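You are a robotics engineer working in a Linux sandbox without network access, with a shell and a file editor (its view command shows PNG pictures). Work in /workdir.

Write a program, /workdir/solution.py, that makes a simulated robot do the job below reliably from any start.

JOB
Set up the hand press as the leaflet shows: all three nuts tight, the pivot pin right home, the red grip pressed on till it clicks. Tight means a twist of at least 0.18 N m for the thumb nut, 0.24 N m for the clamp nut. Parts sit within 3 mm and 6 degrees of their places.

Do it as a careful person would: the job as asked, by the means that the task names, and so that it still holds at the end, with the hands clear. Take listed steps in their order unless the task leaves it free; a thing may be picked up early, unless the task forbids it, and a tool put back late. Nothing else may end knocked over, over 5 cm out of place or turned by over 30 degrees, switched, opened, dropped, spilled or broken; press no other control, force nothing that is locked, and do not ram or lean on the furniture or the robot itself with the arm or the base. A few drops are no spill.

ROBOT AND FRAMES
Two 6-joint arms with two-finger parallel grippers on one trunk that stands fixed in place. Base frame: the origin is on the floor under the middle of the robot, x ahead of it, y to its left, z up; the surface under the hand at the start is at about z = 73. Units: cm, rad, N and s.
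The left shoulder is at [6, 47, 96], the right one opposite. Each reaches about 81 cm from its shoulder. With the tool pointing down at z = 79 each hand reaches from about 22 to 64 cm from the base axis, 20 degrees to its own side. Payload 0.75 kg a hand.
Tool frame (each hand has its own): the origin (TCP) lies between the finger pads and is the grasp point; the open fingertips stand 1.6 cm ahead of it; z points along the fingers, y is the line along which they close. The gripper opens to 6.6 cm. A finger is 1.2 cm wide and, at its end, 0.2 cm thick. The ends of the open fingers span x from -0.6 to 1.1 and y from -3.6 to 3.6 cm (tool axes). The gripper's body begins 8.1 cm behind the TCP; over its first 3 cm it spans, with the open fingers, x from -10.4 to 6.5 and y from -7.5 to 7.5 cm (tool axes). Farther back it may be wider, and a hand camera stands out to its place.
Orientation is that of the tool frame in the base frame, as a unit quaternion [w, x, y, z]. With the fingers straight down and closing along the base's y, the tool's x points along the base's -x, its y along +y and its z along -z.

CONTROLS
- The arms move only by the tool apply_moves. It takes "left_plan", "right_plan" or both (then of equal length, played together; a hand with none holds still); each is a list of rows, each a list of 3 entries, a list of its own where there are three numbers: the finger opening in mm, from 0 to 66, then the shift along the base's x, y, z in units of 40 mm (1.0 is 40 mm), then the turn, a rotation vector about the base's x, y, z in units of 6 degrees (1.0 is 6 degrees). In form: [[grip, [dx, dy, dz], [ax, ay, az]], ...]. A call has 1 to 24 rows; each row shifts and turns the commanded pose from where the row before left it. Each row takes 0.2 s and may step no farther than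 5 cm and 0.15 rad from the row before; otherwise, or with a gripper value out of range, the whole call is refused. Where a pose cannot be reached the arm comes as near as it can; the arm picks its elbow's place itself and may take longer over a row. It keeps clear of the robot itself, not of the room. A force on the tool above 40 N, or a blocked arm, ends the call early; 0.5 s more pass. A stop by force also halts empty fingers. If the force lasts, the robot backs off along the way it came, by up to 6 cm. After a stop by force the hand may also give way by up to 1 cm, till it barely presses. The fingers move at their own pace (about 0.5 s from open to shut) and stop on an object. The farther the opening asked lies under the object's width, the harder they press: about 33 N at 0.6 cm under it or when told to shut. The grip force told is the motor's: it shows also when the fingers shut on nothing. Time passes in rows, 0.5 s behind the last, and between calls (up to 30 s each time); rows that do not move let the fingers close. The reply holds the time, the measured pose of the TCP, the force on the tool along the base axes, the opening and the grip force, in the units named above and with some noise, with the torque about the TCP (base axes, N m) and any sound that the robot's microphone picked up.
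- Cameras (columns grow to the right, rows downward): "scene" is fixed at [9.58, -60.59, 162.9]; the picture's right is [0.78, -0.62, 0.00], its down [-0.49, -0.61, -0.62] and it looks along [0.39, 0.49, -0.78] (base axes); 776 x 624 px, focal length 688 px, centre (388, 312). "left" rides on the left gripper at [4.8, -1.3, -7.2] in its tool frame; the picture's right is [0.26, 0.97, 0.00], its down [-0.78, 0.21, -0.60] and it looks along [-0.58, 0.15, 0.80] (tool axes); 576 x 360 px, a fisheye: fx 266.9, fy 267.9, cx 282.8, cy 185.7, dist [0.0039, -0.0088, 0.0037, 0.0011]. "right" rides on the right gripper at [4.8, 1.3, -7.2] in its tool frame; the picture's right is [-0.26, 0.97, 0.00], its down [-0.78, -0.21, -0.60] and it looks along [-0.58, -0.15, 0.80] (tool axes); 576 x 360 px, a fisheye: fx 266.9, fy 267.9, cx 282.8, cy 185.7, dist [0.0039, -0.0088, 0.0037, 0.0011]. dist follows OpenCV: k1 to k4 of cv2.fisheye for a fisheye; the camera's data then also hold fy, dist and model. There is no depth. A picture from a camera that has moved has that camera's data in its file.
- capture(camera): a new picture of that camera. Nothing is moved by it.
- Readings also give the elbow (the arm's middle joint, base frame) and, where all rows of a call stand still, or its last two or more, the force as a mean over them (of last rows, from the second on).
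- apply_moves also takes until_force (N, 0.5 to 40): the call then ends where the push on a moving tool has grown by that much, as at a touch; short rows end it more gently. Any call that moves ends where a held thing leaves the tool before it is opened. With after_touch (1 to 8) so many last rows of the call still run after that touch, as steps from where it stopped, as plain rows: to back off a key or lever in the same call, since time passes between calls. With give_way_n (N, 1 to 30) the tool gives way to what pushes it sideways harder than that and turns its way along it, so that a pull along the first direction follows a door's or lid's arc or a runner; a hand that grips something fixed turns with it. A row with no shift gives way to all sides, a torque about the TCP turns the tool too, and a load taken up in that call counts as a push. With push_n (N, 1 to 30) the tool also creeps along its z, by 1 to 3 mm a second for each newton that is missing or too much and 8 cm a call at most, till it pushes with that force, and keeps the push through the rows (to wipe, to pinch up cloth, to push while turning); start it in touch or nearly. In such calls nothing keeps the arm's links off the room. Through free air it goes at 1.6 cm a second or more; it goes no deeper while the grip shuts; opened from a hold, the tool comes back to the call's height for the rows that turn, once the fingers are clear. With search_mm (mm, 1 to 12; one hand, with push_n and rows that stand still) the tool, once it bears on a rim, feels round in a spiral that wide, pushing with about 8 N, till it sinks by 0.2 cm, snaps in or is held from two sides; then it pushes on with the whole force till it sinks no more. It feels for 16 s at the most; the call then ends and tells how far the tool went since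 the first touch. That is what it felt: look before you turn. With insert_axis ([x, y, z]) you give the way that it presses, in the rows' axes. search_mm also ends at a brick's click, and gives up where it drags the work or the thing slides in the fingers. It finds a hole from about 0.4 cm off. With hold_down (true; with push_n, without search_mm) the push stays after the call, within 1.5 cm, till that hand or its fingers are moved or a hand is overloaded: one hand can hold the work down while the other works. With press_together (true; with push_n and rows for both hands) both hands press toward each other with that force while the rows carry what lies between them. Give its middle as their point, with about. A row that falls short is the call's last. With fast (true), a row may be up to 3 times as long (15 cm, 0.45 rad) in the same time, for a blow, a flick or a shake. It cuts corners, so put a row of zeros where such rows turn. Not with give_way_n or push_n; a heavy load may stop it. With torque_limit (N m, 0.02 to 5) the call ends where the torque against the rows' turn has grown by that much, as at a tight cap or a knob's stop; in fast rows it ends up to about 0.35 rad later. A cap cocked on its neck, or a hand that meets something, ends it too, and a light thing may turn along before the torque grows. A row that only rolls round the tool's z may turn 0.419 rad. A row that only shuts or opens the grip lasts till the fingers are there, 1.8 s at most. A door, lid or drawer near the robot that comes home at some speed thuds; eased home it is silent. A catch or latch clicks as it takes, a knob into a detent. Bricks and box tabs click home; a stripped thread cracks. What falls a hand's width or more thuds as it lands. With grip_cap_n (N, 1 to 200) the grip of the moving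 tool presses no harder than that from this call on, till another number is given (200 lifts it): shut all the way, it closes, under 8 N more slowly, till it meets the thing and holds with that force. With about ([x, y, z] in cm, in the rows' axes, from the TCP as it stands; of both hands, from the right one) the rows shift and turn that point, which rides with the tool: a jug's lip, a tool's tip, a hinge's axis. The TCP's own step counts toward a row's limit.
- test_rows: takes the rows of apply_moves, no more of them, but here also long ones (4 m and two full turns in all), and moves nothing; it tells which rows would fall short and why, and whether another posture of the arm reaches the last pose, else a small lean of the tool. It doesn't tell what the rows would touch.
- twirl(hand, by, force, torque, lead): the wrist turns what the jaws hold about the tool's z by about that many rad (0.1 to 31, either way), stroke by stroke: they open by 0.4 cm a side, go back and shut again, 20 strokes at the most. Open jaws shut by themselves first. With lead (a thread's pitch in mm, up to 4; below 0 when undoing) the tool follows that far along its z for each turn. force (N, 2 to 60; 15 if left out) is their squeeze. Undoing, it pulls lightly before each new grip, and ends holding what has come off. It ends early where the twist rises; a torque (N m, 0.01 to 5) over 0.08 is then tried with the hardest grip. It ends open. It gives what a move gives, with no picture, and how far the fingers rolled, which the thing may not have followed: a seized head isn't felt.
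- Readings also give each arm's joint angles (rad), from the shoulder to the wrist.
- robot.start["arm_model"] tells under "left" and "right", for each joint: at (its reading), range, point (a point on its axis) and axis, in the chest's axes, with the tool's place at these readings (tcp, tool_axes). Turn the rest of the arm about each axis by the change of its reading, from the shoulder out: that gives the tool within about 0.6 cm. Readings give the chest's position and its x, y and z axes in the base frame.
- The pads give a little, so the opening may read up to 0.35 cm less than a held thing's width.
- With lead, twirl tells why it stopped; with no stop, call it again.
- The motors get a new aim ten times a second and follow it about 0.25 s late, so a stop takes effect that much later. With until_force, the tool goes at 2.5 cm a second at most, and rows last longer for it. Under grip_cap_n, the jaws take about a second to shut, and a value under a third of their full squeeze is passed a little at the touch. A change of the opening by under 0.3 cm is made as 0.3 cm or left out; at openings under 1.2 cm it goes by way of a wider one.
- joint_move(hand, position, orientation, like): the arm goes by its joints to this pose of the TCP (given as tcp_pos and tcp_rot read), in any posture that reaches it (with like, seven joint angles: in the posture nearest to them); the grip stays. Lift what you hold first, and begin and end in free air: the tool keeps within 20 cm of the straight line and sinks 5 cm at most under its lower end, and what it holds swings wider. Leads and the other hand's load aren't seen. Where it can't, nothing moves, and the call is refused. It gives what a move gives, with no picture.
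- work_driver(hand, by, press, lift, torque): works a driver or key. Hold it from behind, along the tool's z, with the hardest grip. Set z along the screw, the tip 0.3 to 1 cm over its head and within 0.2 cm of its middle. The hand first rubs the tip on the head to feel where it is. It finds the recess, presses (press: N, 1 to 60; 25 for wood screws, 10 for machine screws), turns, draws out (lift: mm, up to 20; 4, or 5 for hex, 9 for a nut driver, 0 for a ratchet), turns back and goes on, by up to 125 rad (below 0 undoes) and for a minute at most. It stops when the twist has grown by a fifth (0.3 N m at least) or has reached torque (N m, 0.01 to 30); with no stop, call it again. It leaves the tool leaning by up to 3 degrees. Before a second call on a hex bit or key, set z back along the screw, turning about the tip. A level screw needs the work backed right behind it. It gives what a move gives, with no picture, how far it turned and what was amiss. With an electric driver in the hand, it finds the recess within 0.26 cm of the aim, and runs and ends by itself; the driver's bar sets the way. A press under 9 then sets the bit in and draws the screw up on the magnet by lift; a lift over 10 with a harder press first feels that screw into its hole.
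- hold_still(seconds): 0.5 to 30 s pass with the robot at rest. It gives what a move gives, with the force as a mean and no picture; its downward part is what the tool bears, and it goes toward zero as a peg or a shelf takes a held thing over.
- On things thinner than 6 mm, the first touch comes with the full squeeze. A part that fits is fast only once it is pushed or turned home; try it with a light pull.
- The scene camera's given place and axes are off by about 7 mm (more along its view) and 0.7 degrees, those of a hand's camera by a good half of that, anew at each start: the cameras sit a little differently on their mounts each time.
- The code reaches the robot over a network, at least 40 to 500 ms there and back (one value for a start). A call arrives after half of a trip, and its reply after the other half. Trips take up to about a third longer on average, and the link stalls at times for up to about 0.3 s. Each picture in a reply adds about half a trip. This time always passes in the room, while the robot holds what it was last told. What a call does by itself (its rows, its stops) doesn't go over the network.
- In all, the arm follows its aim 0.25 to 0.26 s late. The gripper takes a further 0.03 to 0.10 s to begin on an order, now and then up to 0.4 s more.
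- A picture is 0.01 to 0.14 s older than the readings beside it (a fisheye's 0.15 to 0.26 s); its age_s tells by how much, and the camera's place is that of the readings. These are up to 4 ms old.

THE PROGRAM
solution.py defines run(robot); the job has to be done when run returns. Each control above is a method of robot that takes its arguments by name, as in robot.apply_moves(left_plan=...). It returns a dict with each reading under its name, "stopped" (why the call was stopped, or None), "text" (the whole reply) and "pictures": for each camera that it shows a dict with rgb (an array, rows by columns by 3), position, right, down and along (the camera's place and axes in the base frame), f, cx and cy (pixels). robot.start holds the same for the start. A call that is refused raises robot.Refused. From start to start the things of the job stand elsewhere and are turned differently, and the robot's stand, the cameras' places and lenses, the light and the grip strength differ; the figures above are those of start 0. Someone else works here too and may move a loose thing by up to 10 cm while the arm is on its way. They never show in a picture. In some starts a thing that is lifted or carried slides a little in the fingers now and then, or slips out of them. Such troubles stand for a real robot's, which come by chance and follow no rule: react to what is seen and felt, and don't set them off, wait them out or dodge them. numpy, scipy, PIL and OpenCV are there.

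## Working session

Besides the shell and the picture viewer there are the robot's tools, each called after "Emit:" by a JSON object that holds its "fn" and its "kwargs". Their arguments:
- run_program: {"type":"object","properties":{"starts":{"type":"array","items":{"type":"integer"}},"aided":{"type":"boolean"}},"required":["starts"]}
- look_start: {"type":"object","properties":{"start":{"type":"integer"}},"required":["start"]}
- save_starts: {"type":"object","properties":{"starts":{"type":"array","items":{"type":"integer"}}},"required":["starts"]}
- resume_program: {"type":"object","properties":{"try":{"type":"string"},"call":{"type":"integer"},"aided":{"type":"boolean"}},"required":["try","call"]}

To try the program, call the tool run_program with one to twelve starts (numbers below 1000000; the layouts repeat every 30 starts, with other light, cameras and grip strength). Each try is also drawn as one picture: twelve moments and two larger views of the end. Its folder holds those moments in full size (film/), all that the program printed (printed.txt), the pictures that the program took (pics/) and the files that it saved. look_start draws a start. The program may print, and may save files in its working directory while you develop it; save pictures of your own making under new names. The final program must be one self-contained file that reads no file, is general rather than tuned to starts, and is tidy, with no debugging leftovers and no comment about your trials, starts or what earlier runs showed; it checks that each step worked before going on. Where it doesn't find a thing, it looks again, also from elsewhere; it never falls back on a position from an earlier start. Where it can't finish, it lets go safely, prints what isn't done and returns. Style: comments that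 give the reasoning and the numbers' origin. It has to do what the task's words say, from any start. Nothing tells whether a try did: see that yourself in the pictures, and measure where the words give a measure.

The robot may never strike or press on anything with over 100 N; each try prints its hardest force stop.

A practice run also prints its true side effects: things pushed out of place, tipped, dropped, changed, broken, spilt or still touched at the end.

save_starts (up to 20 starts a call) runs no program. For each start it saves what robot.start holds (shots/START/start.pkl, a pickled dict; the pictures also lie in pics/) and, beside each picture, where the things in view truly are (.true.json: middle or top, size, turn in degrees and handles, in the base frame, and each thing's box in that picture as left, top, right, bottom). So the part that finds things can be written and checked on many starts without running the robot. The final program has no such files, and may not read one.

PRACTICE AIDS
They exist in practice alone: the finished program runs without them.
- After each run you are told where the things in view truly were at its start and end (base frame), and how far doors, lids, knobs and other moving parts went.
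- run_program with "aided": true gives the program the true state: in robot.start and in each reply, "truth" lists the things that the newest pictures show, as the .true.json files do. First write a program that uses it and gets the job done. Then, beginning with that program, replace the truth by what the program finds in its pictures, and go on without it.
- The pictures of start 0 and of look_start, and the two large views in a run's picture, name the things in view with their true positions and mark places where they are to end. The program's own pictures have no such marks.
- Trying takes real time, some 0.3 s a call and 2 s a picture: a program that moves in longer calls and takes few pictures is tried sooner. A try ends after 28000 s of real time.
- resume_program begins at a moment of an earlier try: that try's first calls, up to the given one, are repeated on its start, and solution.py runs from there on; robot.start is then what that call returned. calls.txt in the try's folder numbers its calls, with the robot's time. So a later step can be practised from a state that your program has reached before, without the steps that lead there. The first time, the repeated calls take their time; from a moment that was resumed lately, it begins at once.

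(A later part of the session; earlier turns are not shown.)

View /workdir/tmp/b.jpg

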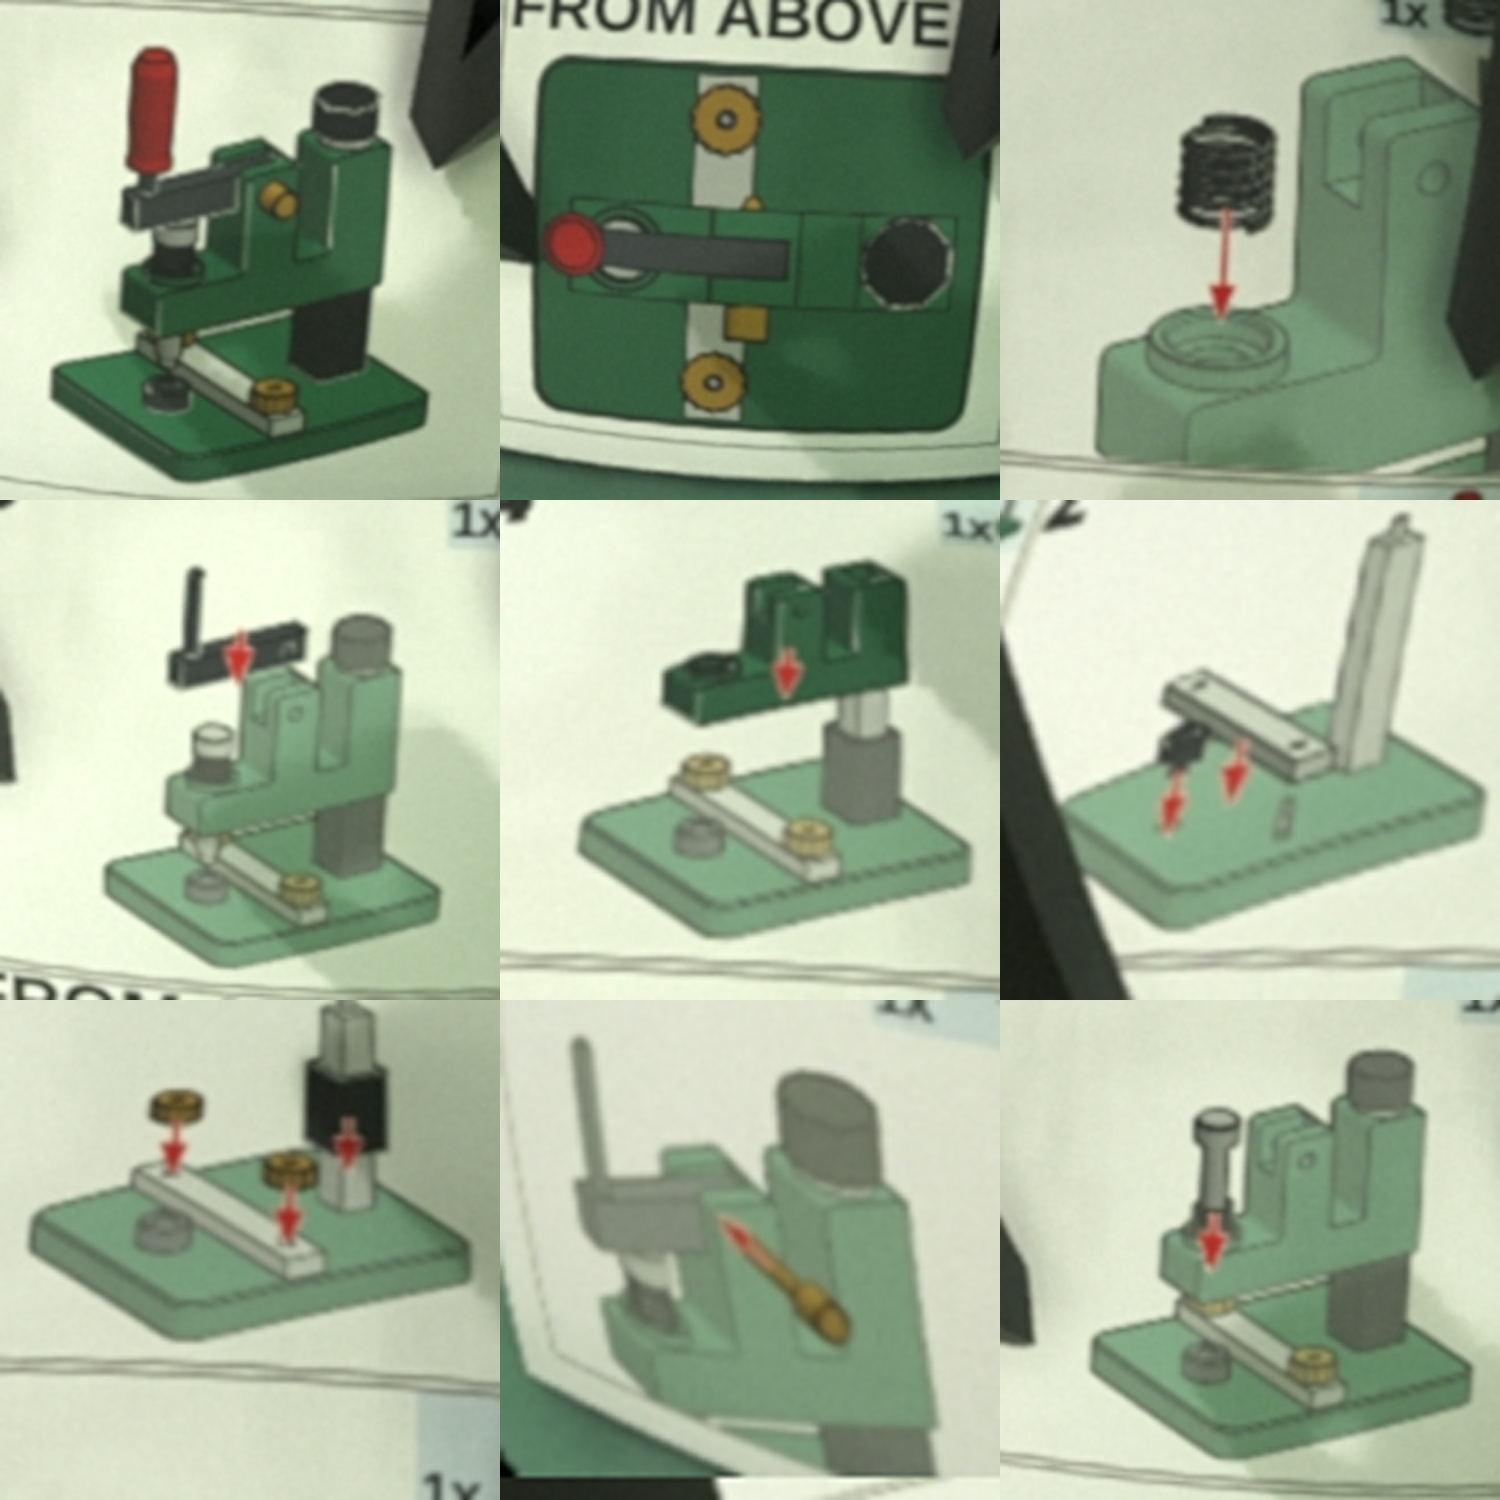

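View /workdir/runs/003_start0/film.png

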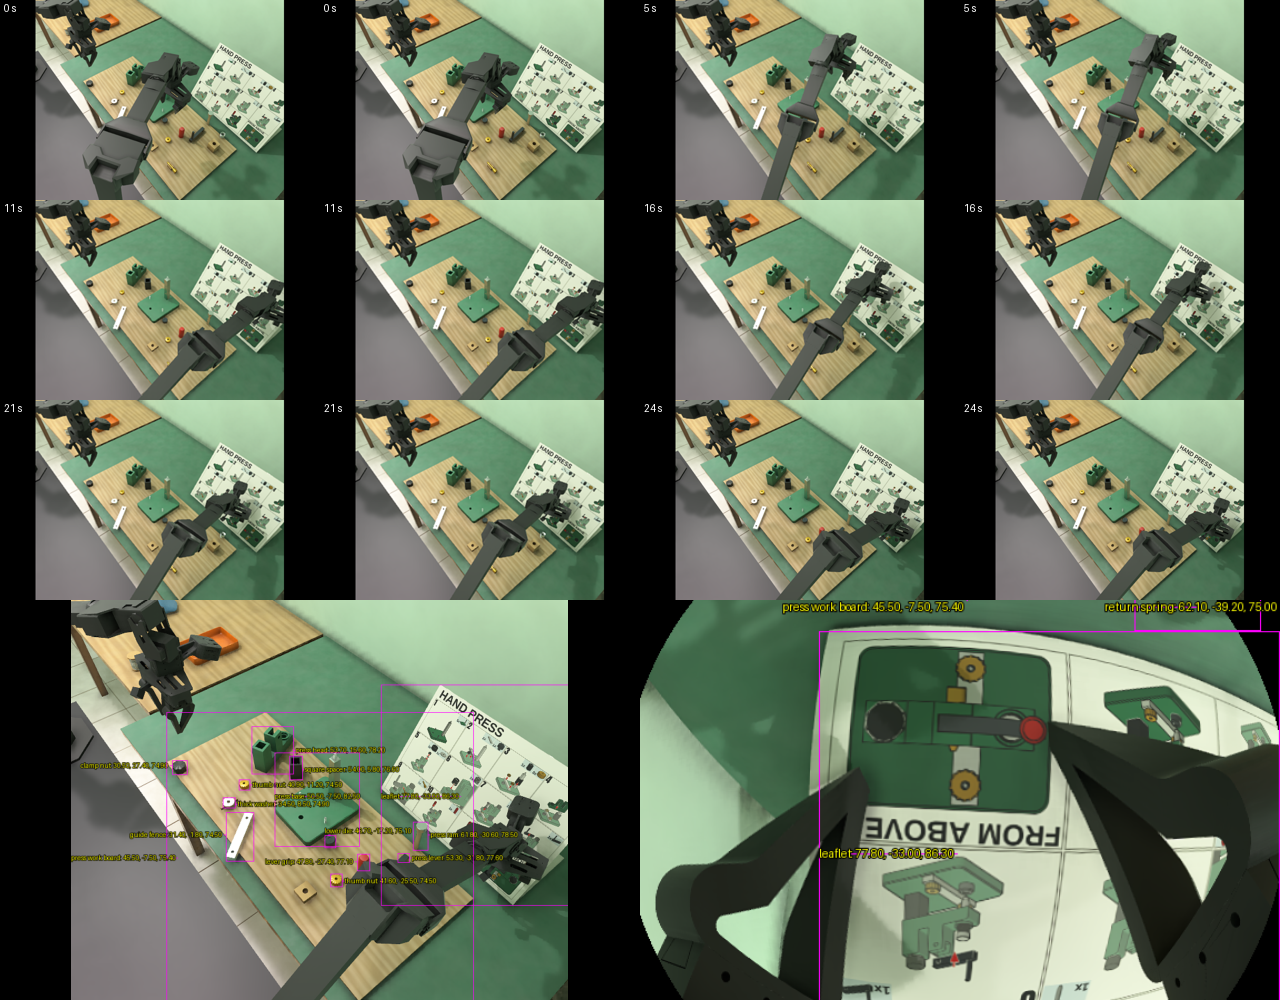

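```bash
mkdir -p /workdir/dev && cd /workdir
cat > dev/kin.py <<'E'
import numpy as np
from scipy.spatial.transform import Rotation as Ro
def q2R(q): return Ro.from_quat([q[1],q[2],q[3],q[0]]).as_matrix()
def rot(v): return Ro.from_rotvec(v).as_matrix()
def rvec(R): return Ro.from_matrix(R).as_rotvec()
def Rx(a): return rot([a,0,0])
def Ry(a): return rot([0,a,0])
def Rz(a): return rot([0,0,a])
def T(R=np.eye(3),p=(0,0,0)):
    M=np.eye(4);M[:3,:3]=R;M[:3,3]=p;return M
inv=np.linalg.inv
SH={'left':np.array([6,47,96.]),'right':np.array([6,-47,96.])}
SG={'left':np.array([-1,1,1,-1,1,-1.]),'right':np.ones(6)}
UP=np.array([5.955,0,30.]);L1=np.linalg.norm(UP);A1=np.arctan2(UP[0],UP[2]);L2=30.;L3=19.97
TOOL=np.array([[0,0,1],[0,1,0],[-1,0,0.]])
def q6(h,q7): return np.array(q7)[[0,1,3,4,5,6]]*SG[h]
def fk(h,q,full=False):
    R0=Rz(q[0]);R1=R0@Ry(q[1]);e=SH[h]+R1@UP
    R2=R1@Ry(q[2]-np.pi/2);w=e+R2[:,0]*L2
    R3=R2@Rx(q[3]);R4=R3@Ry(q[4]);R5=R4@Rx(q[5])
    M=T(R5@TOOL,w+R5[:,0]*L3)
    if full: return M,np.array([SH[h],SH[h],e,w,w,w]),np.array([[0,0,1],R0[:,1],R0[:,1],R2[:,0],R3[:,1],R4[:,0]])
    return M
def ik(h,M):
    w=M[:3,3]-M[:3,2]*L3-SH[h]
    d=np.linalg.norm(w)
    if d>L1+L2: return None
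    q0=np.arctan2(w[1],w[0]);r=np.hypot(w[0],w[1])
    b=np.arccos((d*d-L1*L1-L2*L2)/(2*L1*L2))
    q1=np.arctan2(r,w[2])-np.arctan2(L2*np.sin(b),L1+L2*np.cos(b))-A1
    q2=b+A1
    W=(Rz(q0)@Ry(q1+q2-np.pi/2)).T@M[:3,:3]@TOOL.T
    return np.array([q0,q1,q2,np.arctan2(W[1,0],-W[2,0]),np.arccos(np.clip(W[0,0],-1,1)),np.arctan2(W[0,1],W[0,2])])
def tool_R(az,tilt,roll=0):
    return Rz(az)@Ry(-tilt)@np.diag([-1,1,-1.])@Rz(roll)
E
python3 - <<'E'
import sys;sys.path.insert(0,'/workdir/dev')
from kin import *
import pickle
np.set_printoptions(precision=4,suppress=True)
for s in [0,1,14,27]:
  d=pickle.load(open(f'/workdir/shots/{s}/start.pkl','rb'))
  for h in ['left','right']:
    m=d['arm_model'][h];q=q6(h,m['at']);M=fk(h,q)
    print(M[:3,3]-[0,0,96]-m['tcp'],np.abs(M[:3,:3].T-m['tool_axes']).max(),np.abs(ik(h,M)-q).max(), M[:3,3]-d[h+'_tcp_pos'])
    p=d['pictures'][h]
    C=T(np.array([p['right'],p['down'],p['along']]).T,p['position'])
    X=inv(M)@C
    print('   ',X[:3,3],rvec(X[:3,:3]))
E
```

```text
[-0.014  -0.002  -0.0011] 0.0008726581924212472 1.1102230246251565e-16 [-0.004  -0.002  -0.0111]
    [ 4.8508 -1.2783 -7.219 ] [-0.5444 -0.4178  1.2641]
[-0.0044 -0.0028  0.0114] 0.0007453436091987657 6.661338147750939e-16 [-0.0044  0.0072  0.0214]
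    [ 4.7913  1.1999 -7.206 ] [-0.4478 -0.5822  1.7605]
[-0.0107  0.0022  0.0088] 0.0007120794005451795 6.661338147750939e-16 [-0.0007  0.0022  0.0088]
    [ 4.8634 -1.2676 -7.2097] [-0.545  -0.4184  1.2636]
[-0.0068  0.0023  0.0048] 0.0008251462554860456 4.440892098500626e-16 [ 0.0032  0.0123 -0.0052]
    [ 4.7767  1.1584 -7.1966] [-0.4491 -0.5826  1.7601]
[-0.0076 -0.0011  0.0106] 0.0006868855676841287 1.1102230246251565e-15 [-0.0076 -0.0011  0.0106]
    [ 4.8622 -1.317  -7.2139] [-0.5437 -0.4194  1.2626]
[-0.0057 -0.0006  0.0072] 0.0008676089960642402 2.220446049250313e-16 [-0.0057  0.0094  0.0072]
    [ 4.7232  1.3254 -7.2112] [-0.4485 -0.5842  1.7589]
[-0.008   0.0003  0.0045] 0.0008698227013443961 1.6653345369377348e-15 [-0.008   0.0003  0.0145]
    [ 4.8127 -1.3132 -7.2132] [-0.5453 -0.4183  1.262 ]
[-0.0134  0.0086 -0.0001] 0.0009163453439887774 8.881784197001252e-16 [-0.0234  0.0286 -0.0001]
    [ 4.792   1.4156 -7.1997] [-0.4496 -0.5828  1.7585]
```

```bash
cd /workdir && cat > dev/rig0.py <<'E'
import numpy as np, pickle, time, json
from kin import *
np.set_printoptions(precision=2,suppress=True,linewidth=200)
CAM={'left':T(rot([-0.5446,-0.4185,1.263]),[4.8,-1.3,-7.2]),'right':T(rot([-0.4488,-0.583,1.7595]),[4.8,1.3,-7.2])}
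LO=np.array([-3.0,-1.7,0.45,-2.9,0.2,-2.95]);HI=np.array([3.0,1.18,2.9,2.9,2.1,2.95])
def ok(q): return q is not None and (q>LO).all() and (q<HI).all()
def boxpts(lo,hi,s=1.5):
    g=[np.linspace(a,b,int((b-a)/s)+2) for a,b in zip(lo,hi)]
    return np.stack(np.meshgrid(*g),-1).reshape(-1,3)
GP=np.vstack([boxpts([-0.8,3.2,-1],[1.2,4.3,1.6]),boxpts([-0.8,-4.3,-1],[1.2,-3.2,1.6]),boxpts([-2.5,3.2,-8],[2.5,7,-2]),boxpts([-2.5,-7,-8],[2.5,-3.2,-2]),boxpts([-3.5,-7.5,-13],[3.5,7.5,-8],3),boxpts([-11.5,-3,-14],[-3,3,-8],3),boxpts([3,-3,-9],[6.5,3,-6],3),boxpts([-4,-4,-24],[4,4,-13],4)])
def clear(M,things):
    P=GP@M[:3,:3].T+M[:3,3]
    d=(P[:,2]-73.9).min()
    for t in things:
        if t['name']=='press work board': continue
        c=np.array(t['centre']);s=np.array(t['size'])/2
        bx=[(c,s)]
        if t['tilt']>30: bx=[(c,np.array([s.max(),s.max(),s.min()]))]
        if t['name']=='press base': bx=[(c+[0,0,-6.5],np.array([7,8.5,2.2])),(c+[5.5,0,0],np.array([1.5,1.5,8.6])),(c+[5,-32,-6.5],np.array([2.5,2.5,2]))]
        for c,s in bx:
            Q=np.abs((P-c)@Rz(np.radians(t['yaw'])))-s
            d=min(d,(np.linalg.norm(np.maximum(Q,0),axis=1)+np.minimum(Q.max(1),0)).min())
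    return d
class Rig:
    def __init__(s,robot):
        s.r=robot;s.st=robot.start;s.log=[];s.grip={'left':66,'right':66}
        s.cmd={h:s.read(h) for h in SH}
    def read(s,h): return T(q2R(s.st[h+'_tcp_rot']),s.st[h+'_tcp_pos'])
    def q(s,h): return q6(h,s.st[h+'_joint angles'])
    def play(s,h,poses,**kw):
        rows=[];c=s.cmd[h]
        for M in poses:
            rows.append([s.grip[h],list((M[:3,3]-c[:3,3])/4),list(np.degrees(rvec(M[:3,:3]@c[:3,:3].T))/6)]);c=M
        for i in range(0,len(rows),24):
            s.st=s.r.apply_moves(**{h+'_plan':rows[i:i+24]},**kw)
            if s.st['stopped']: print('STOP',s.st['stopped'])
        s.cmd[h]=c
    def jgo(s,h,M):
        a=ik(h,s.cmd[h]);b=ik(h,M)
        n=1
        while True:
            P=[fk(h,a+(b-a)*i/n) for i in range(n+1)]
            if all(np.linalg.norm(x[:3,3]-y[:3,3])<4 and np.linalg.norm(rvec(x[:3,:3]@y[:3,:3].T))<0.14 for x,y in zip(P,P[1:])): break
            n+=1
        s.play(h,P[1:])
    def snap(s,cam,tag=''):
        r=s.r.capture(camera=cam)
        s.log.append(dict(cam=cam,tag=tag,pic=r['pictures'][cam],truth=r.get('truth'),st={k:v for k,v in s.st.items() if k not in('pictures','truth')},cmd={h:s.cmd[h].copy() for h in SH}))
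    def save(s): pickle.dump(s.log,open('log.pkl','wb'))
def truth(s):
    D={}
    for c in ['scene','left','right']:
        for t in json.load(open(f'/workdir/shots/{s}/pics/000_{c}.true.json'))['things']: D[(t['name'],tuple(t['centre']))]=t
    return list(D.values())
def path_ok(h,A,B,things,m=1.5):
    a=ik(h,A);b=ik(h,B)
    return all(clear(fk(h,a+(b-a)*t),things)>m for t in np.linspace(0,1,25))
def route(h,A,B,things):
    if path_ok(h,A,B,things): return [B]
    for up in [0.1,0.2,0.3,0.45]:
        V=[fk(h,ik(h,X)-[0,up,0,0,0,0]) for X in (A,B)]
        if path_ok(h,A,V[0],things) and path_ok(h,V[0],V[1],things) and path_ok(h,V[1],B,things): return V+[B]
HOME={h:T(tool_R(0,0.2),[40,SH[h][1]*0.95,100]) for h in SH}
E
cat > dev/planviews.py <<'E'
from rig0 import *
import sys
things=truth(0);rng=np.random.default_rng(0)
plan=[]
tg=[(t['name'],np.array(t['centre']),'left' if t['centre'][1]>-3 else 'right') for t in things if t['name'] not in('leaflet','press work board','press base')]
b=np.array([50.5,-7.5,0])
tg+=[('column',b+[5.5,0,89],'right'),('stud',b+[-1,-5,77],'right'),('stud',b+[-1,5,77],'left'),('hole',b+[-5,0,76],'right')]
cur=dict(HOME)
for h in ['left','right']:
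  for name,c,hh in tg:
    if hh!=h: continue
    cand=[]
    az0=np.arctan2(*(c-SH[h])[[1,0]])
    for k in range(5000):
        R=tool_R(az0+rng.uniform(-1.8,1.8),rng.uniform(-0.5,1.3),rng.uniform(-3,3))
        th=rng.uniform(-0.4,0.0);ph=rng.uniform(-0.15,0.15);d=rng.uniform(8,16)+(3 if 'head' in name or 'fence' in name or 'ram' in name or 'lever' in name else 0)
        v=CAM[h]@np.r_[d*np.array([np.sin(ph),np.sin(th),np.cos(th)]),1]
        M=T(R,c-R@v[:3])
        if not ok(ik(h,M)) or clear(M,things)<2.0: continue
        u=(M@CAM[h])[:3,3]-c
        cand.append((d,u/np.linalg.norm(u),M))
    ch=[]
    for j in range(6 if 'head' in name else 3):
        if j==0: f=lambda x:x[0]/15-3*x[1][2]
        elif j==1: f=lambda x:x[0]/15+2*abs(x[1][2])
        else: f=lambda x:x[0]/15-min(np.linalg.norm(x[1]-y[1]) for y in ch)
        for x in sorted(cand,key=f)[:20]:
            r=route(h,cur[h],x[2],things)
            if r: ch.append(x);plan.append((h,name,r));cur[h]=x[2];break
    print(name,h,len(cand),[(round(x[0]),x[1].round(1)) for x in ch])
  plan.append((h,'home',route(h,cur[h],HOME[h],things)))
pickle.dump(plan,open('/workdir/tmp/plan.pkl','wb'))
E
cd dev && time python3 planviews.py; cd ..; cat > solution.py <<'E'
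import sys;sys.path.insert(0,'/workdir/dev')
from rig0 import *
def run(robot):
    g=Rig(robot);t0=time.time()
    for h in SH: g.jgo(h,HOME[h])
    g.snap('scene')
    for h,name,r in pickle.load(open('/workdir/tmp/plan.pkl','rb')):
        for M in r: g.jgo(h,M)
        g.st=robot.hold_still(seconds=0.5)
        t1=time.time()
        g.snap(h,name)
        if len(g.log)%6==0: print(name,g.read(h)[:3,3]-M[:3,3],np.degrees(g.q(h)-ik(h,M)),g.st[h+'_wrist_force'],round(t1-t0,1),round(time.time()-t1,2))
    g.save()
E
```

```text
guide fence left 1831 [(12, array([ 0.1, -0. ,  1. ])), (15, array([-0.7,  0.6,  0.3])), (13, array([-0.7, -0.4,  0.6]))]
square spacer left 27 [(16, array([-0.1, -0. ,  1. ])), (16, array([-0.8,  0.3,  0.4])), (16, array([-0.7, -0.5,  0.5]))]
press head left 610 [(16, array([ 0.2, -0.1,  1. ])), (15, array([-0.6,  0.8,  0.1])), (18, array([-0.9, -0.3,  0.4])), (18, array([0.4, 0.9, 0.3])), (15, array([-0.4,  0.4,  0.8])), (16, array([-0.4, -0.1,  0.9]))]
thick washer left 1162 [(11, array([0. , 0.2, 1. ])), (13, array([-0.8, -0.5,  0.3])), (12, array([-0.4,  0.8,  0.3]))]
thumb nut left 466 [(12, array([0.2, 0.1, 1. ])), (14, array([-0.7, -0.6,  0.3])), (14, array([-0.6,  0.6,  0.6]))]
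clamp nut left 1051 [(12, array([ 0.1, -0.1,  1. ])), (14, array([-1. ,  0.1,  0.2])), (15, array([0.1, 0.9, 0.4]))]
stud left 73 [(14, array([0. , 0.1, 1. ])), (15, array([-0.9, -0. ,  0.3])), (14, array([0.1, 0.7, 0.6]))]
lower die right 243 [(13, array([0.1, 0. , 1. ])), (15, array([-0.5, -0.7,  0.5])), (15, array([-0.7,  0.1,  0.7]))]
return spring right 6 [(14, array([-0. , -0.5,  0.9])), (15, array([-0.8, -0.4,  0.5])), (15, array([ 0. , -0.5,  0.8]))]
press ram right 233 [(17, array([-0. ,  0.2,  1. ])), (18, array([-0.5, -0.8,  0.2])), (15, array([-0.8,  0.5,  0.4]))]
press lever right 1000 [(14, array([0.2, 0. , 1. ])), (14, array([-0.3, -0.9,  0.2])), (18, array([-0.9,  0.5,  0.1]))]
pivot pin right 1046 [(13, array([-0.,  0.,  1.])), (16, array([ 0.3, -0.9,  0.2])), (15, array([-0.9,  0.3,  0.3]))]
thumb nut right 563 [(12, array([0.2, 0. , 1. ])), (14, array([-0.4,  0.8,  0.5])), (12, array([-0.8,  0. ,  0.6]))]
lever grip right 1447 [(15, array([-0.1,  0. ,  1. ])), (17, array([-0.3, -1. ,  0.1])), (14, array([-1. , -0.1,  0.2]))]
column right 376 [(14, array([-0.2,  0. ,  1. ])), (14, array([-0.3, -1. , -0. ])), (14, array([-1. ,  0.2, -0.2]))]
stud right 157 [(14, array([0.1, 0. , 1. ])), (13, array([-0.7, -0.5,  0.5])), (15, array([ 0.3, -0.8,  0.5]))]
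hole right 111 [(15, array([ 0.1, -0.1,  1. ])), (15, array([-0.7, -0.4,  0.5])), (16, array([-0.6,  0.6,  0.6]))]
real	1m20.366s
user	1m20.403s
sys	0m0.044s
```

Emit:
{"fn": "run_program", "kwargs": {"starts": [0], "aided": true}}

```text
start 0: the program ran to its end; ended at 531 s after 297 calls; force stops 1, the hardest at 40 N; side effects: none; picture: runs/004_start0/film.png
truly, at the start (base frame, cm): lower die middle [46.7, -17.2, 75.1], turned 100.0 degrees; guide fence middle [31.4, -1.8, 74.5], turned 38.0 degrees; square spacer middle [54.0, 5.8, 76.6], turned -37.0 degrees; press head middle [53.7, 15.6, 78.2], turned 112.0 degrees; thick washer middle [34.5, 8.5, 74.9], turned -90.0 degrees; return spring middle [62.1, -39.2, 75.0], turned 162.0 degrees; press ram middle [61.8, -30.6, 78.5], turned -141.0 degrees; press lever middle [53.3, -31.8, 77.6], turned -85.0 degrees; pivot pin middle [34.5, -36.1, 75.5], turned -44.0 degrees; thumb nut middle [40.9, 11.2, 74.5], turned 126.0 degrees; thumb nut middle [41.6, -25.5, 74.5], turned 13.0 degrees; clamp nut middle [30.5, 27.4, 74.9], turned -167.0 degrees; lever grip middle [47.8, -27.4, 77.1], turned 4.0 degrees; press base middle [50.5, -7.5, 82.5], turned -90.0 degrees; press work board middle [45.5, -7.5, 75.4], turned -90.0 degrees; leaflet middle [77.8, -33.0, 86.3], turned -91.0 degrees
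truly, at the end (base frame, cm): lower die middle [46.7, -17.2, 75.1], turned 100.0 degrees; guide fence middle [31.4, -1.8, 74.5], turned 38.0 degrees; square spacer middle [54.0, 5.8, 76.6], turned -37.0 degrees; press head middle [53.8, 15.6, 78.2], turned 112.0 degrees; thick washer middle [34.5, 8.5, 74.9], turned -90.0 degrees; return spring middle [62.1, -39.2, 75.0], turned 162.0 degrees; press ram middle [61.8, -30.6, 78.5], turned -141.0 degrees; press lever middle [53.3, -31.8, 77.6], turned -85.0 degrees; pivot pin middle [34.5, -36.1, 75.5], turned -36.0 degrees; thumb nut middle [40.9, 11.2, 74.5], turned 126.0 degrees; thumb nut middle [41.6, -25.5, 74.5], turned 13.0 degrees; clamp nut middle [30.5, 27.4, 74.9], turned -167.0 degrees; lever grip middle [47.8, -27.4, 77.1], turned 4.0 degrees; leaflet middle [77.8, -33.0, 86.3], turned -91.0 degrees
square spacer [ 0.1  -0.12  1.37] [ 0.55 -2.59  0.55 -2.52 -2.38  3.45] [0.8, 0.5, 4.3] 49.9 1.54
press head [-0.67 -0.71  0.84] [ -0.89  -1.23   0.48   0.22   0.51 -21.46] [1.6, 0.6, 4.6] 122.6 1.65
STOP stopped in row 2 (left hand): the force on the tool passed its limit at 40 N (the readings are from after the stop); the commanded pose is now the measured one
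thumb nut [-1.1   7.32 -2.08] [  3.72   6.2   -2.69  -7.6   15.84 -38.88] [1.0, -2.4, 1.8] 192.1 2.25
stud [ 3.03 -4.86  8.87] [  -4.04   20.81  -38.87 -160.3  -122.93   85.32] [8.8, -21.5, -7.6] 250.9 1.59
return spring [-0.24  0.09  0.39] [ 0.28 -0.89 -0.21 -4.44  0.27  4.41] [-2.7, -0.7, 4.7] 304.8 1.42
press lever [-0.28 -0.06  0.45] [ 0.01 -0.07 -0.85  0.44  2.23 -0.41] [1.2, 2.3, 4.1] 376.0 1.89
thumb nut [-0.37 -0.29  0.4 ] [-0.02 -0.64 -0.14  0.42  2.23 -0.61] [-2.5, -2.0, 4.2] 442.6 1.41
column [-0.24 -0.18 -0.43] [ 0.33  0.27 -0.44 -2.03  1.46  1.63] [-10.8, -6.6, -0.4] 493.1 1.42
hole [-0.21 -0.35 -0.11] [-0.56  0.24 -0.32  1.41  1.32 -1.17] [-8.1, -9.8, 2.4] 545.4 1.51
```

```bash
cd /workdir/dev && python3 - <<'E'
from rig0 import *
import cv2
L=pickle.load(open('../runs/004_start0/log.pkl','rb'))
for i,l in enumerate(L):
    h=l['cam']
    if h=='scene': continue
    q=q6(h,l['st'][h+'_joint angles']);qc=ik(h,l['cmd'][h])
    if i<18 or i>22: print(i,l['tag'][-6:],np.degrees(qc).round().astype(int),np.degrees(q-qc).round(1),l['st']['time_s'])
print(L[3]['truth'][:2] if isinstance(L[3]['truth'],list) else L[3]['truth'])
E
head -40 ../runs/004_start0/calls.txt | tr '\n' ';'
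```

```text
1  fence [ -61   39   88    1   38 -161] [-0.4 -0.4  0.   2.   1.8 -1.8] 10.5
2  fence [ -73   34  120  135   33 -161] [ 0.4 -2.5  1.5  2.5 -0.4 -1.8] 19.1
3  fence [ -76   62   47   35   87 -106] [-0.3 -1.5  1.9  1.3 -0.2 -0.4] 24.2
4 spacer [ -42   44   69    5   40 -165] [-0.8 -0.5 -1.   2.6  3.1 -2.8] 32.1
5 spacer [-59  46  90  95  48 -43] [ 0.6 -2.6  0.5 -2.5 -2.4  3.5] 43.7
6 spacer [-57  67  30  37  85 -96] [-0.5 -3.   4.3  1.1 -1.5 -1. ] 51.8
7 s head [-41  63  27  19  96 118] [ -1.4   1.3  -2.8   0.7   3.2 -20.2] 62.3
8 s head [ -15   39  111 -113   45  138] [ -1.2  -1.7   0.6   1.4  -1.1 -22.4] 71.6
9 s head [-60  54  64  57  79 -39] [ -0.7  -0.4  -1.7  -1.9   1.8 -18.1] 83.9
10 s head [  -5   56   70  -69   77 -155] [ -1.   -2.5   2.9   0.2  -1.6 -20.2] 96.7
11 s head [-19  36  88 -52  48  14] [ -0.9  -1.2   0.5   0.2   0.5 -21.5] 107.4
12 s head [-35  39  71   3  57 -55] [ -1.   -0.6  -0.3  -0.5   1.3 -20.6] 113.4
13 washer [-56  45  73   4  66  38] [ -0.8   0.4  -2.6  -0.4   3.3 -20.7] 121.1
14 washer [ -78   50   86   60   74 -137] [ -0.6  -0.7  -1.   -1.1   0.6 -18.7] 129.8
15 washer [ -41   31  130 -135   41  157] [ -18.     0.5   -3.5  248.5   -8.9 -332.3] 141.9
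16 mb nut [-49  40  83   2  53 114] [  -9.5   -7.4   42.7  112.1  -20.1 -289.3] 146.8
17 mb nut [ -70   51   80   56   75 -133] [  3.7   6.2  -2.7  -7.6  15.8 -38.9] 155.5
23 stud [ -65   50   77   74   47 -125] [  -4.    20.8  -38.9 -160.3 -122.9   85.3] 204.8
24 stud [-44  51  63  -9  37  96] [  -5.8  -10.9   16.8 -119.7  -40.5  -40.6] 212.2
25 home [ -4  -9 113   1  65  -5] [ -23.6    6.6  -20.3 -151.5 -161.2   -2. ] 220.3
26 er die [ 32  33  95   8  42 129] [ 0.5 -0.6  0.3 -2.1  1.4  1.9] 225.6
27 er die [ 32  24 125 122  13 168] [-0.6 -1.2  0.2 -7.3  0.7  6.9] 234.3
28 er die [ 41  25 116 -34  12 113] [ 0.3 -0.8  1.1 -4.3  0.9  4.5] 243.2
29 spring [ -4  38  96  72  33 112] [ 0.3 -0.9 -0.2 -4.4  0.3  4.4] 251.9
30 spring [-10  40 101  85  46 -96] [-0.2 -0.4  0.6  0.6  0.7 -0.9] 261.4
31 spring [ -7  42  83  46  54 138] [ 0.2  0.2 -1.  -2.   1.4  2.1] 274.0
32 ss ram [  28   45   63  -32   71 -133] [-0.2  0.8 -1.9  0.7  2.4 -1. ] 290.8
33 ss ram [ -10   41   98   85   55 -120] [-0.3  0.1 -0.  -0.3  1.1  0. ] 299.9
34 ss ram [ 38  45  83 -67  64  83] [-0.  -0.6  1.3 -0.5 -0.5  0.2] 310.5
35  lever [  24   36   81  -15   67 -144] [ 0.  -0.1 -0.9  0.4  2.2 -0.4] 321.0
36  lever [ -4  32 120 105  43 166] [-0.6 -0.5 -0.4 -3.1  0.8  2.3] 339.0
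37  lever [ 51  36 120 -96  62 143] [ 0.2 -1.1  1.3 -0.5  0.4  0.2] 352.2
38 ot pin [ 21  22 115  -1  56  -9] [-0.4 -1.7  1.1  0.7 -0.1 -1. ] 360.3
39 ot pin [ -16   39  111   45   76 -158] [-0.   0.2 -0.5 -0.5  1.7  0.5] 367.8
40 ot pin [ 64  22 151 -95  51 153] [ 0.3 -1.4  1.  -0.4  0.6  0. ] 381.4
41 mb nut [  35   25  114  -10   33 -150] [-0.  -0.6 -0.1  0.4  2.2 -0.6] 392.2
42 mb nut [ 57  40  98 -46  71 158] [ 0.1 -0.5  0.6 -0.4  0.6  0.1] 405.1
43 mb nut [ 47  23 129 -89  32 110] [ 0.1  0.7  0.8 -0.8 -0.3  0.7] 409.9
44 r grip [18 28 94 12 58 63] [ 0.2 -1.1  1.2 -0.8 -0.5  0.5] 417.4
45 r grip [ -12   40  117   86   71 -167] [-0.2 -0.  -0.4 -1.1  1.2  0.5] 427.0
46 r grip [  42   27  137 -127   44  156] [-0.  -1.1  1.1 -1.1  0.5  0.6] 441.7
47 column [ 36  34  70  15  41 125] [ 0.3  0.3 -0.4 -2.   1.5  1.6] 450.2
48 column [  26   33   95   91   30 -149] [-0.4 -0.3  0.1 -1.   1.4  0.8] 461.2
49 column [ 60  54  60 -71  71  74] [-0.2 -1.4  2.7 -0.6 -1.   0.6] 472.9
50 stud [  43   44   66  -12   71 -155] [ 0.1  0.1 -0.8  0.1  2.1 -0.2] 484.0
51 stud [  35   30  113  138   12 -132] [-0.3 -0.7  1.2  2.7  1.  -2.9] 494.7
52 stud [  21   46   73   38   61 -115] [-0.5  0.3 -0.   0.2  1.6 -0.7] 502.6
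53 hole [ 51  54  48 -11  78 -81] [-0.6  0.2 -0.3  1.4  1.3 -1.2] 509.7
54 hole [ 59  38  95 -52  47  27] [-0.2 -1.2  1.2  0.4 -0.9 -0.6] 517.0
55 hole [ 64  53  61 -43  77 128] [ 0.4 -0.2  0.4 -0.5  0.7  0.1] 524.8
56 home [  4  -9 113  -1  65   5] [-0.2  0.6  0.2  0.5  0.1 -0.7] 530.0
[{'name': 'lower die', 'centre': [46.7, -17.2, 75.1], 'size': [2.6, 2.6, 2.5], 'yaw': 100.0, 'tilt': 0, 'foot_top_z': [73.9, 76.4]}, {'name': 'guide fence', 'centre': [31.4, -1.8, 74.5], 'size': [13.2, 2.2, 1.2], 'yaw': 38.0, 'tilt': 0, 'foot_top_z': [73.9, 75.1]}]
1 3.1 s apply_moves;2 4.9 s apply_moves;3 5.1 s capture;4 9.2 s apply_moves;5 10.5 s hold_still;6 10.7 s capture;7 12.1 s apply_moves;8 16.7 s apply_moves;9 17.9 s apply_moves;10 19.1 s hold_still;11 19.4 s capture;12 23.0 s apply_moves;13 24.2 s hold_still;14 24.5 s capture;15 25.8 s apply_moves;16 29.6 s apply_moves;17 30.8 s apply_moves;18 32.1 s hold_still;19 32.3 s capture;20 34.0 s apply_moves;21 39.6 s apply_moves;22 41.0 s apply_moves;23 42.4 s apply_moves;24 43.7 s hold_still;25 43.9 s capture;26 45.2 s apply_moves;27 49.4 s apply_moves;28 50.6 s apply_moves;29 51.8 s hold_still;30 52.1 s capture;31 53.5 s apply_moves;32 58.7 s apply_moves;33 59.8 s apply_moves;34 61.0 s apply_moves;35 62.3 s hold_still;36 62.5 s capture;37 64.0 s apply_moves;38 69.0 s apply_moves;39 70.3 s apply_moves;40 71.6 s hold_still;
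```

```bash
cd /workdir/dev && cat > crops.py <<'E'
from rig0 import *
import cv2,sys
L=pickle.load(open(sys.argv[1],'rb'))
def proj(p,P):
    C=np.array([p['right'],p['down'],p['along']]);v=C@(P-p['position']);r=np.hypot(v[0],v[1]);th=np.arctan2(r,v[2])
    return np.array([p['cx']+p['f']*th*v[0]/r,p['cy']+p['fy']*th*v[1]/r])
ims=[]
for i in map(int,sys.argv[2:]):
    l=L[i];p=l['pic'];im=p['rgb'][...,::-1].copy()
    bs=[t['box'] for t in l['truth'] if t['name']==l['tag'] and 'box' in t]
    if bs:
        b=max(bs,key=lambda b:(b[2]-b[0])*(b[3]-b[1]));c=((b[0]+b[2])/2,(b[1]+b[3])/2);s=int(max(b[2]-b[0],b[3]-b[1])*1.15+16)
    else: c=(283,130);s=260
    cr=cv2.resize(cv2.getRectSubPix(im,(s,s),c),(380,380),interpolation=cv2.INTER_CUBIC)
    cv2.putText(cr,str(i),(5,25),0,0.8,(0,0,255),2);ims.append(cr)
while len(ims)%5: ims.append(ims[0]*0)
cv2.imwrite('/workdir/tmp/a.jpg',np.vstack([np.hstack(ims[i:i+5]) for i in range(0,len(ims),5)]),[1,92])
E
python3 crops.py ../runs/004_start0/log.pkl 1 2 4 5 7 8 9 10 11 12 13 14 26 27 28 29 30 32 33 34; cp ../tmp/a.jpg ../tmp/b.jpg;  python3 crops.py ../runs/004_start0/log.pkl 35 36 37 38 39 40 41 42 44 45 47 48 50 53 54
```

```text
(no output)
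```

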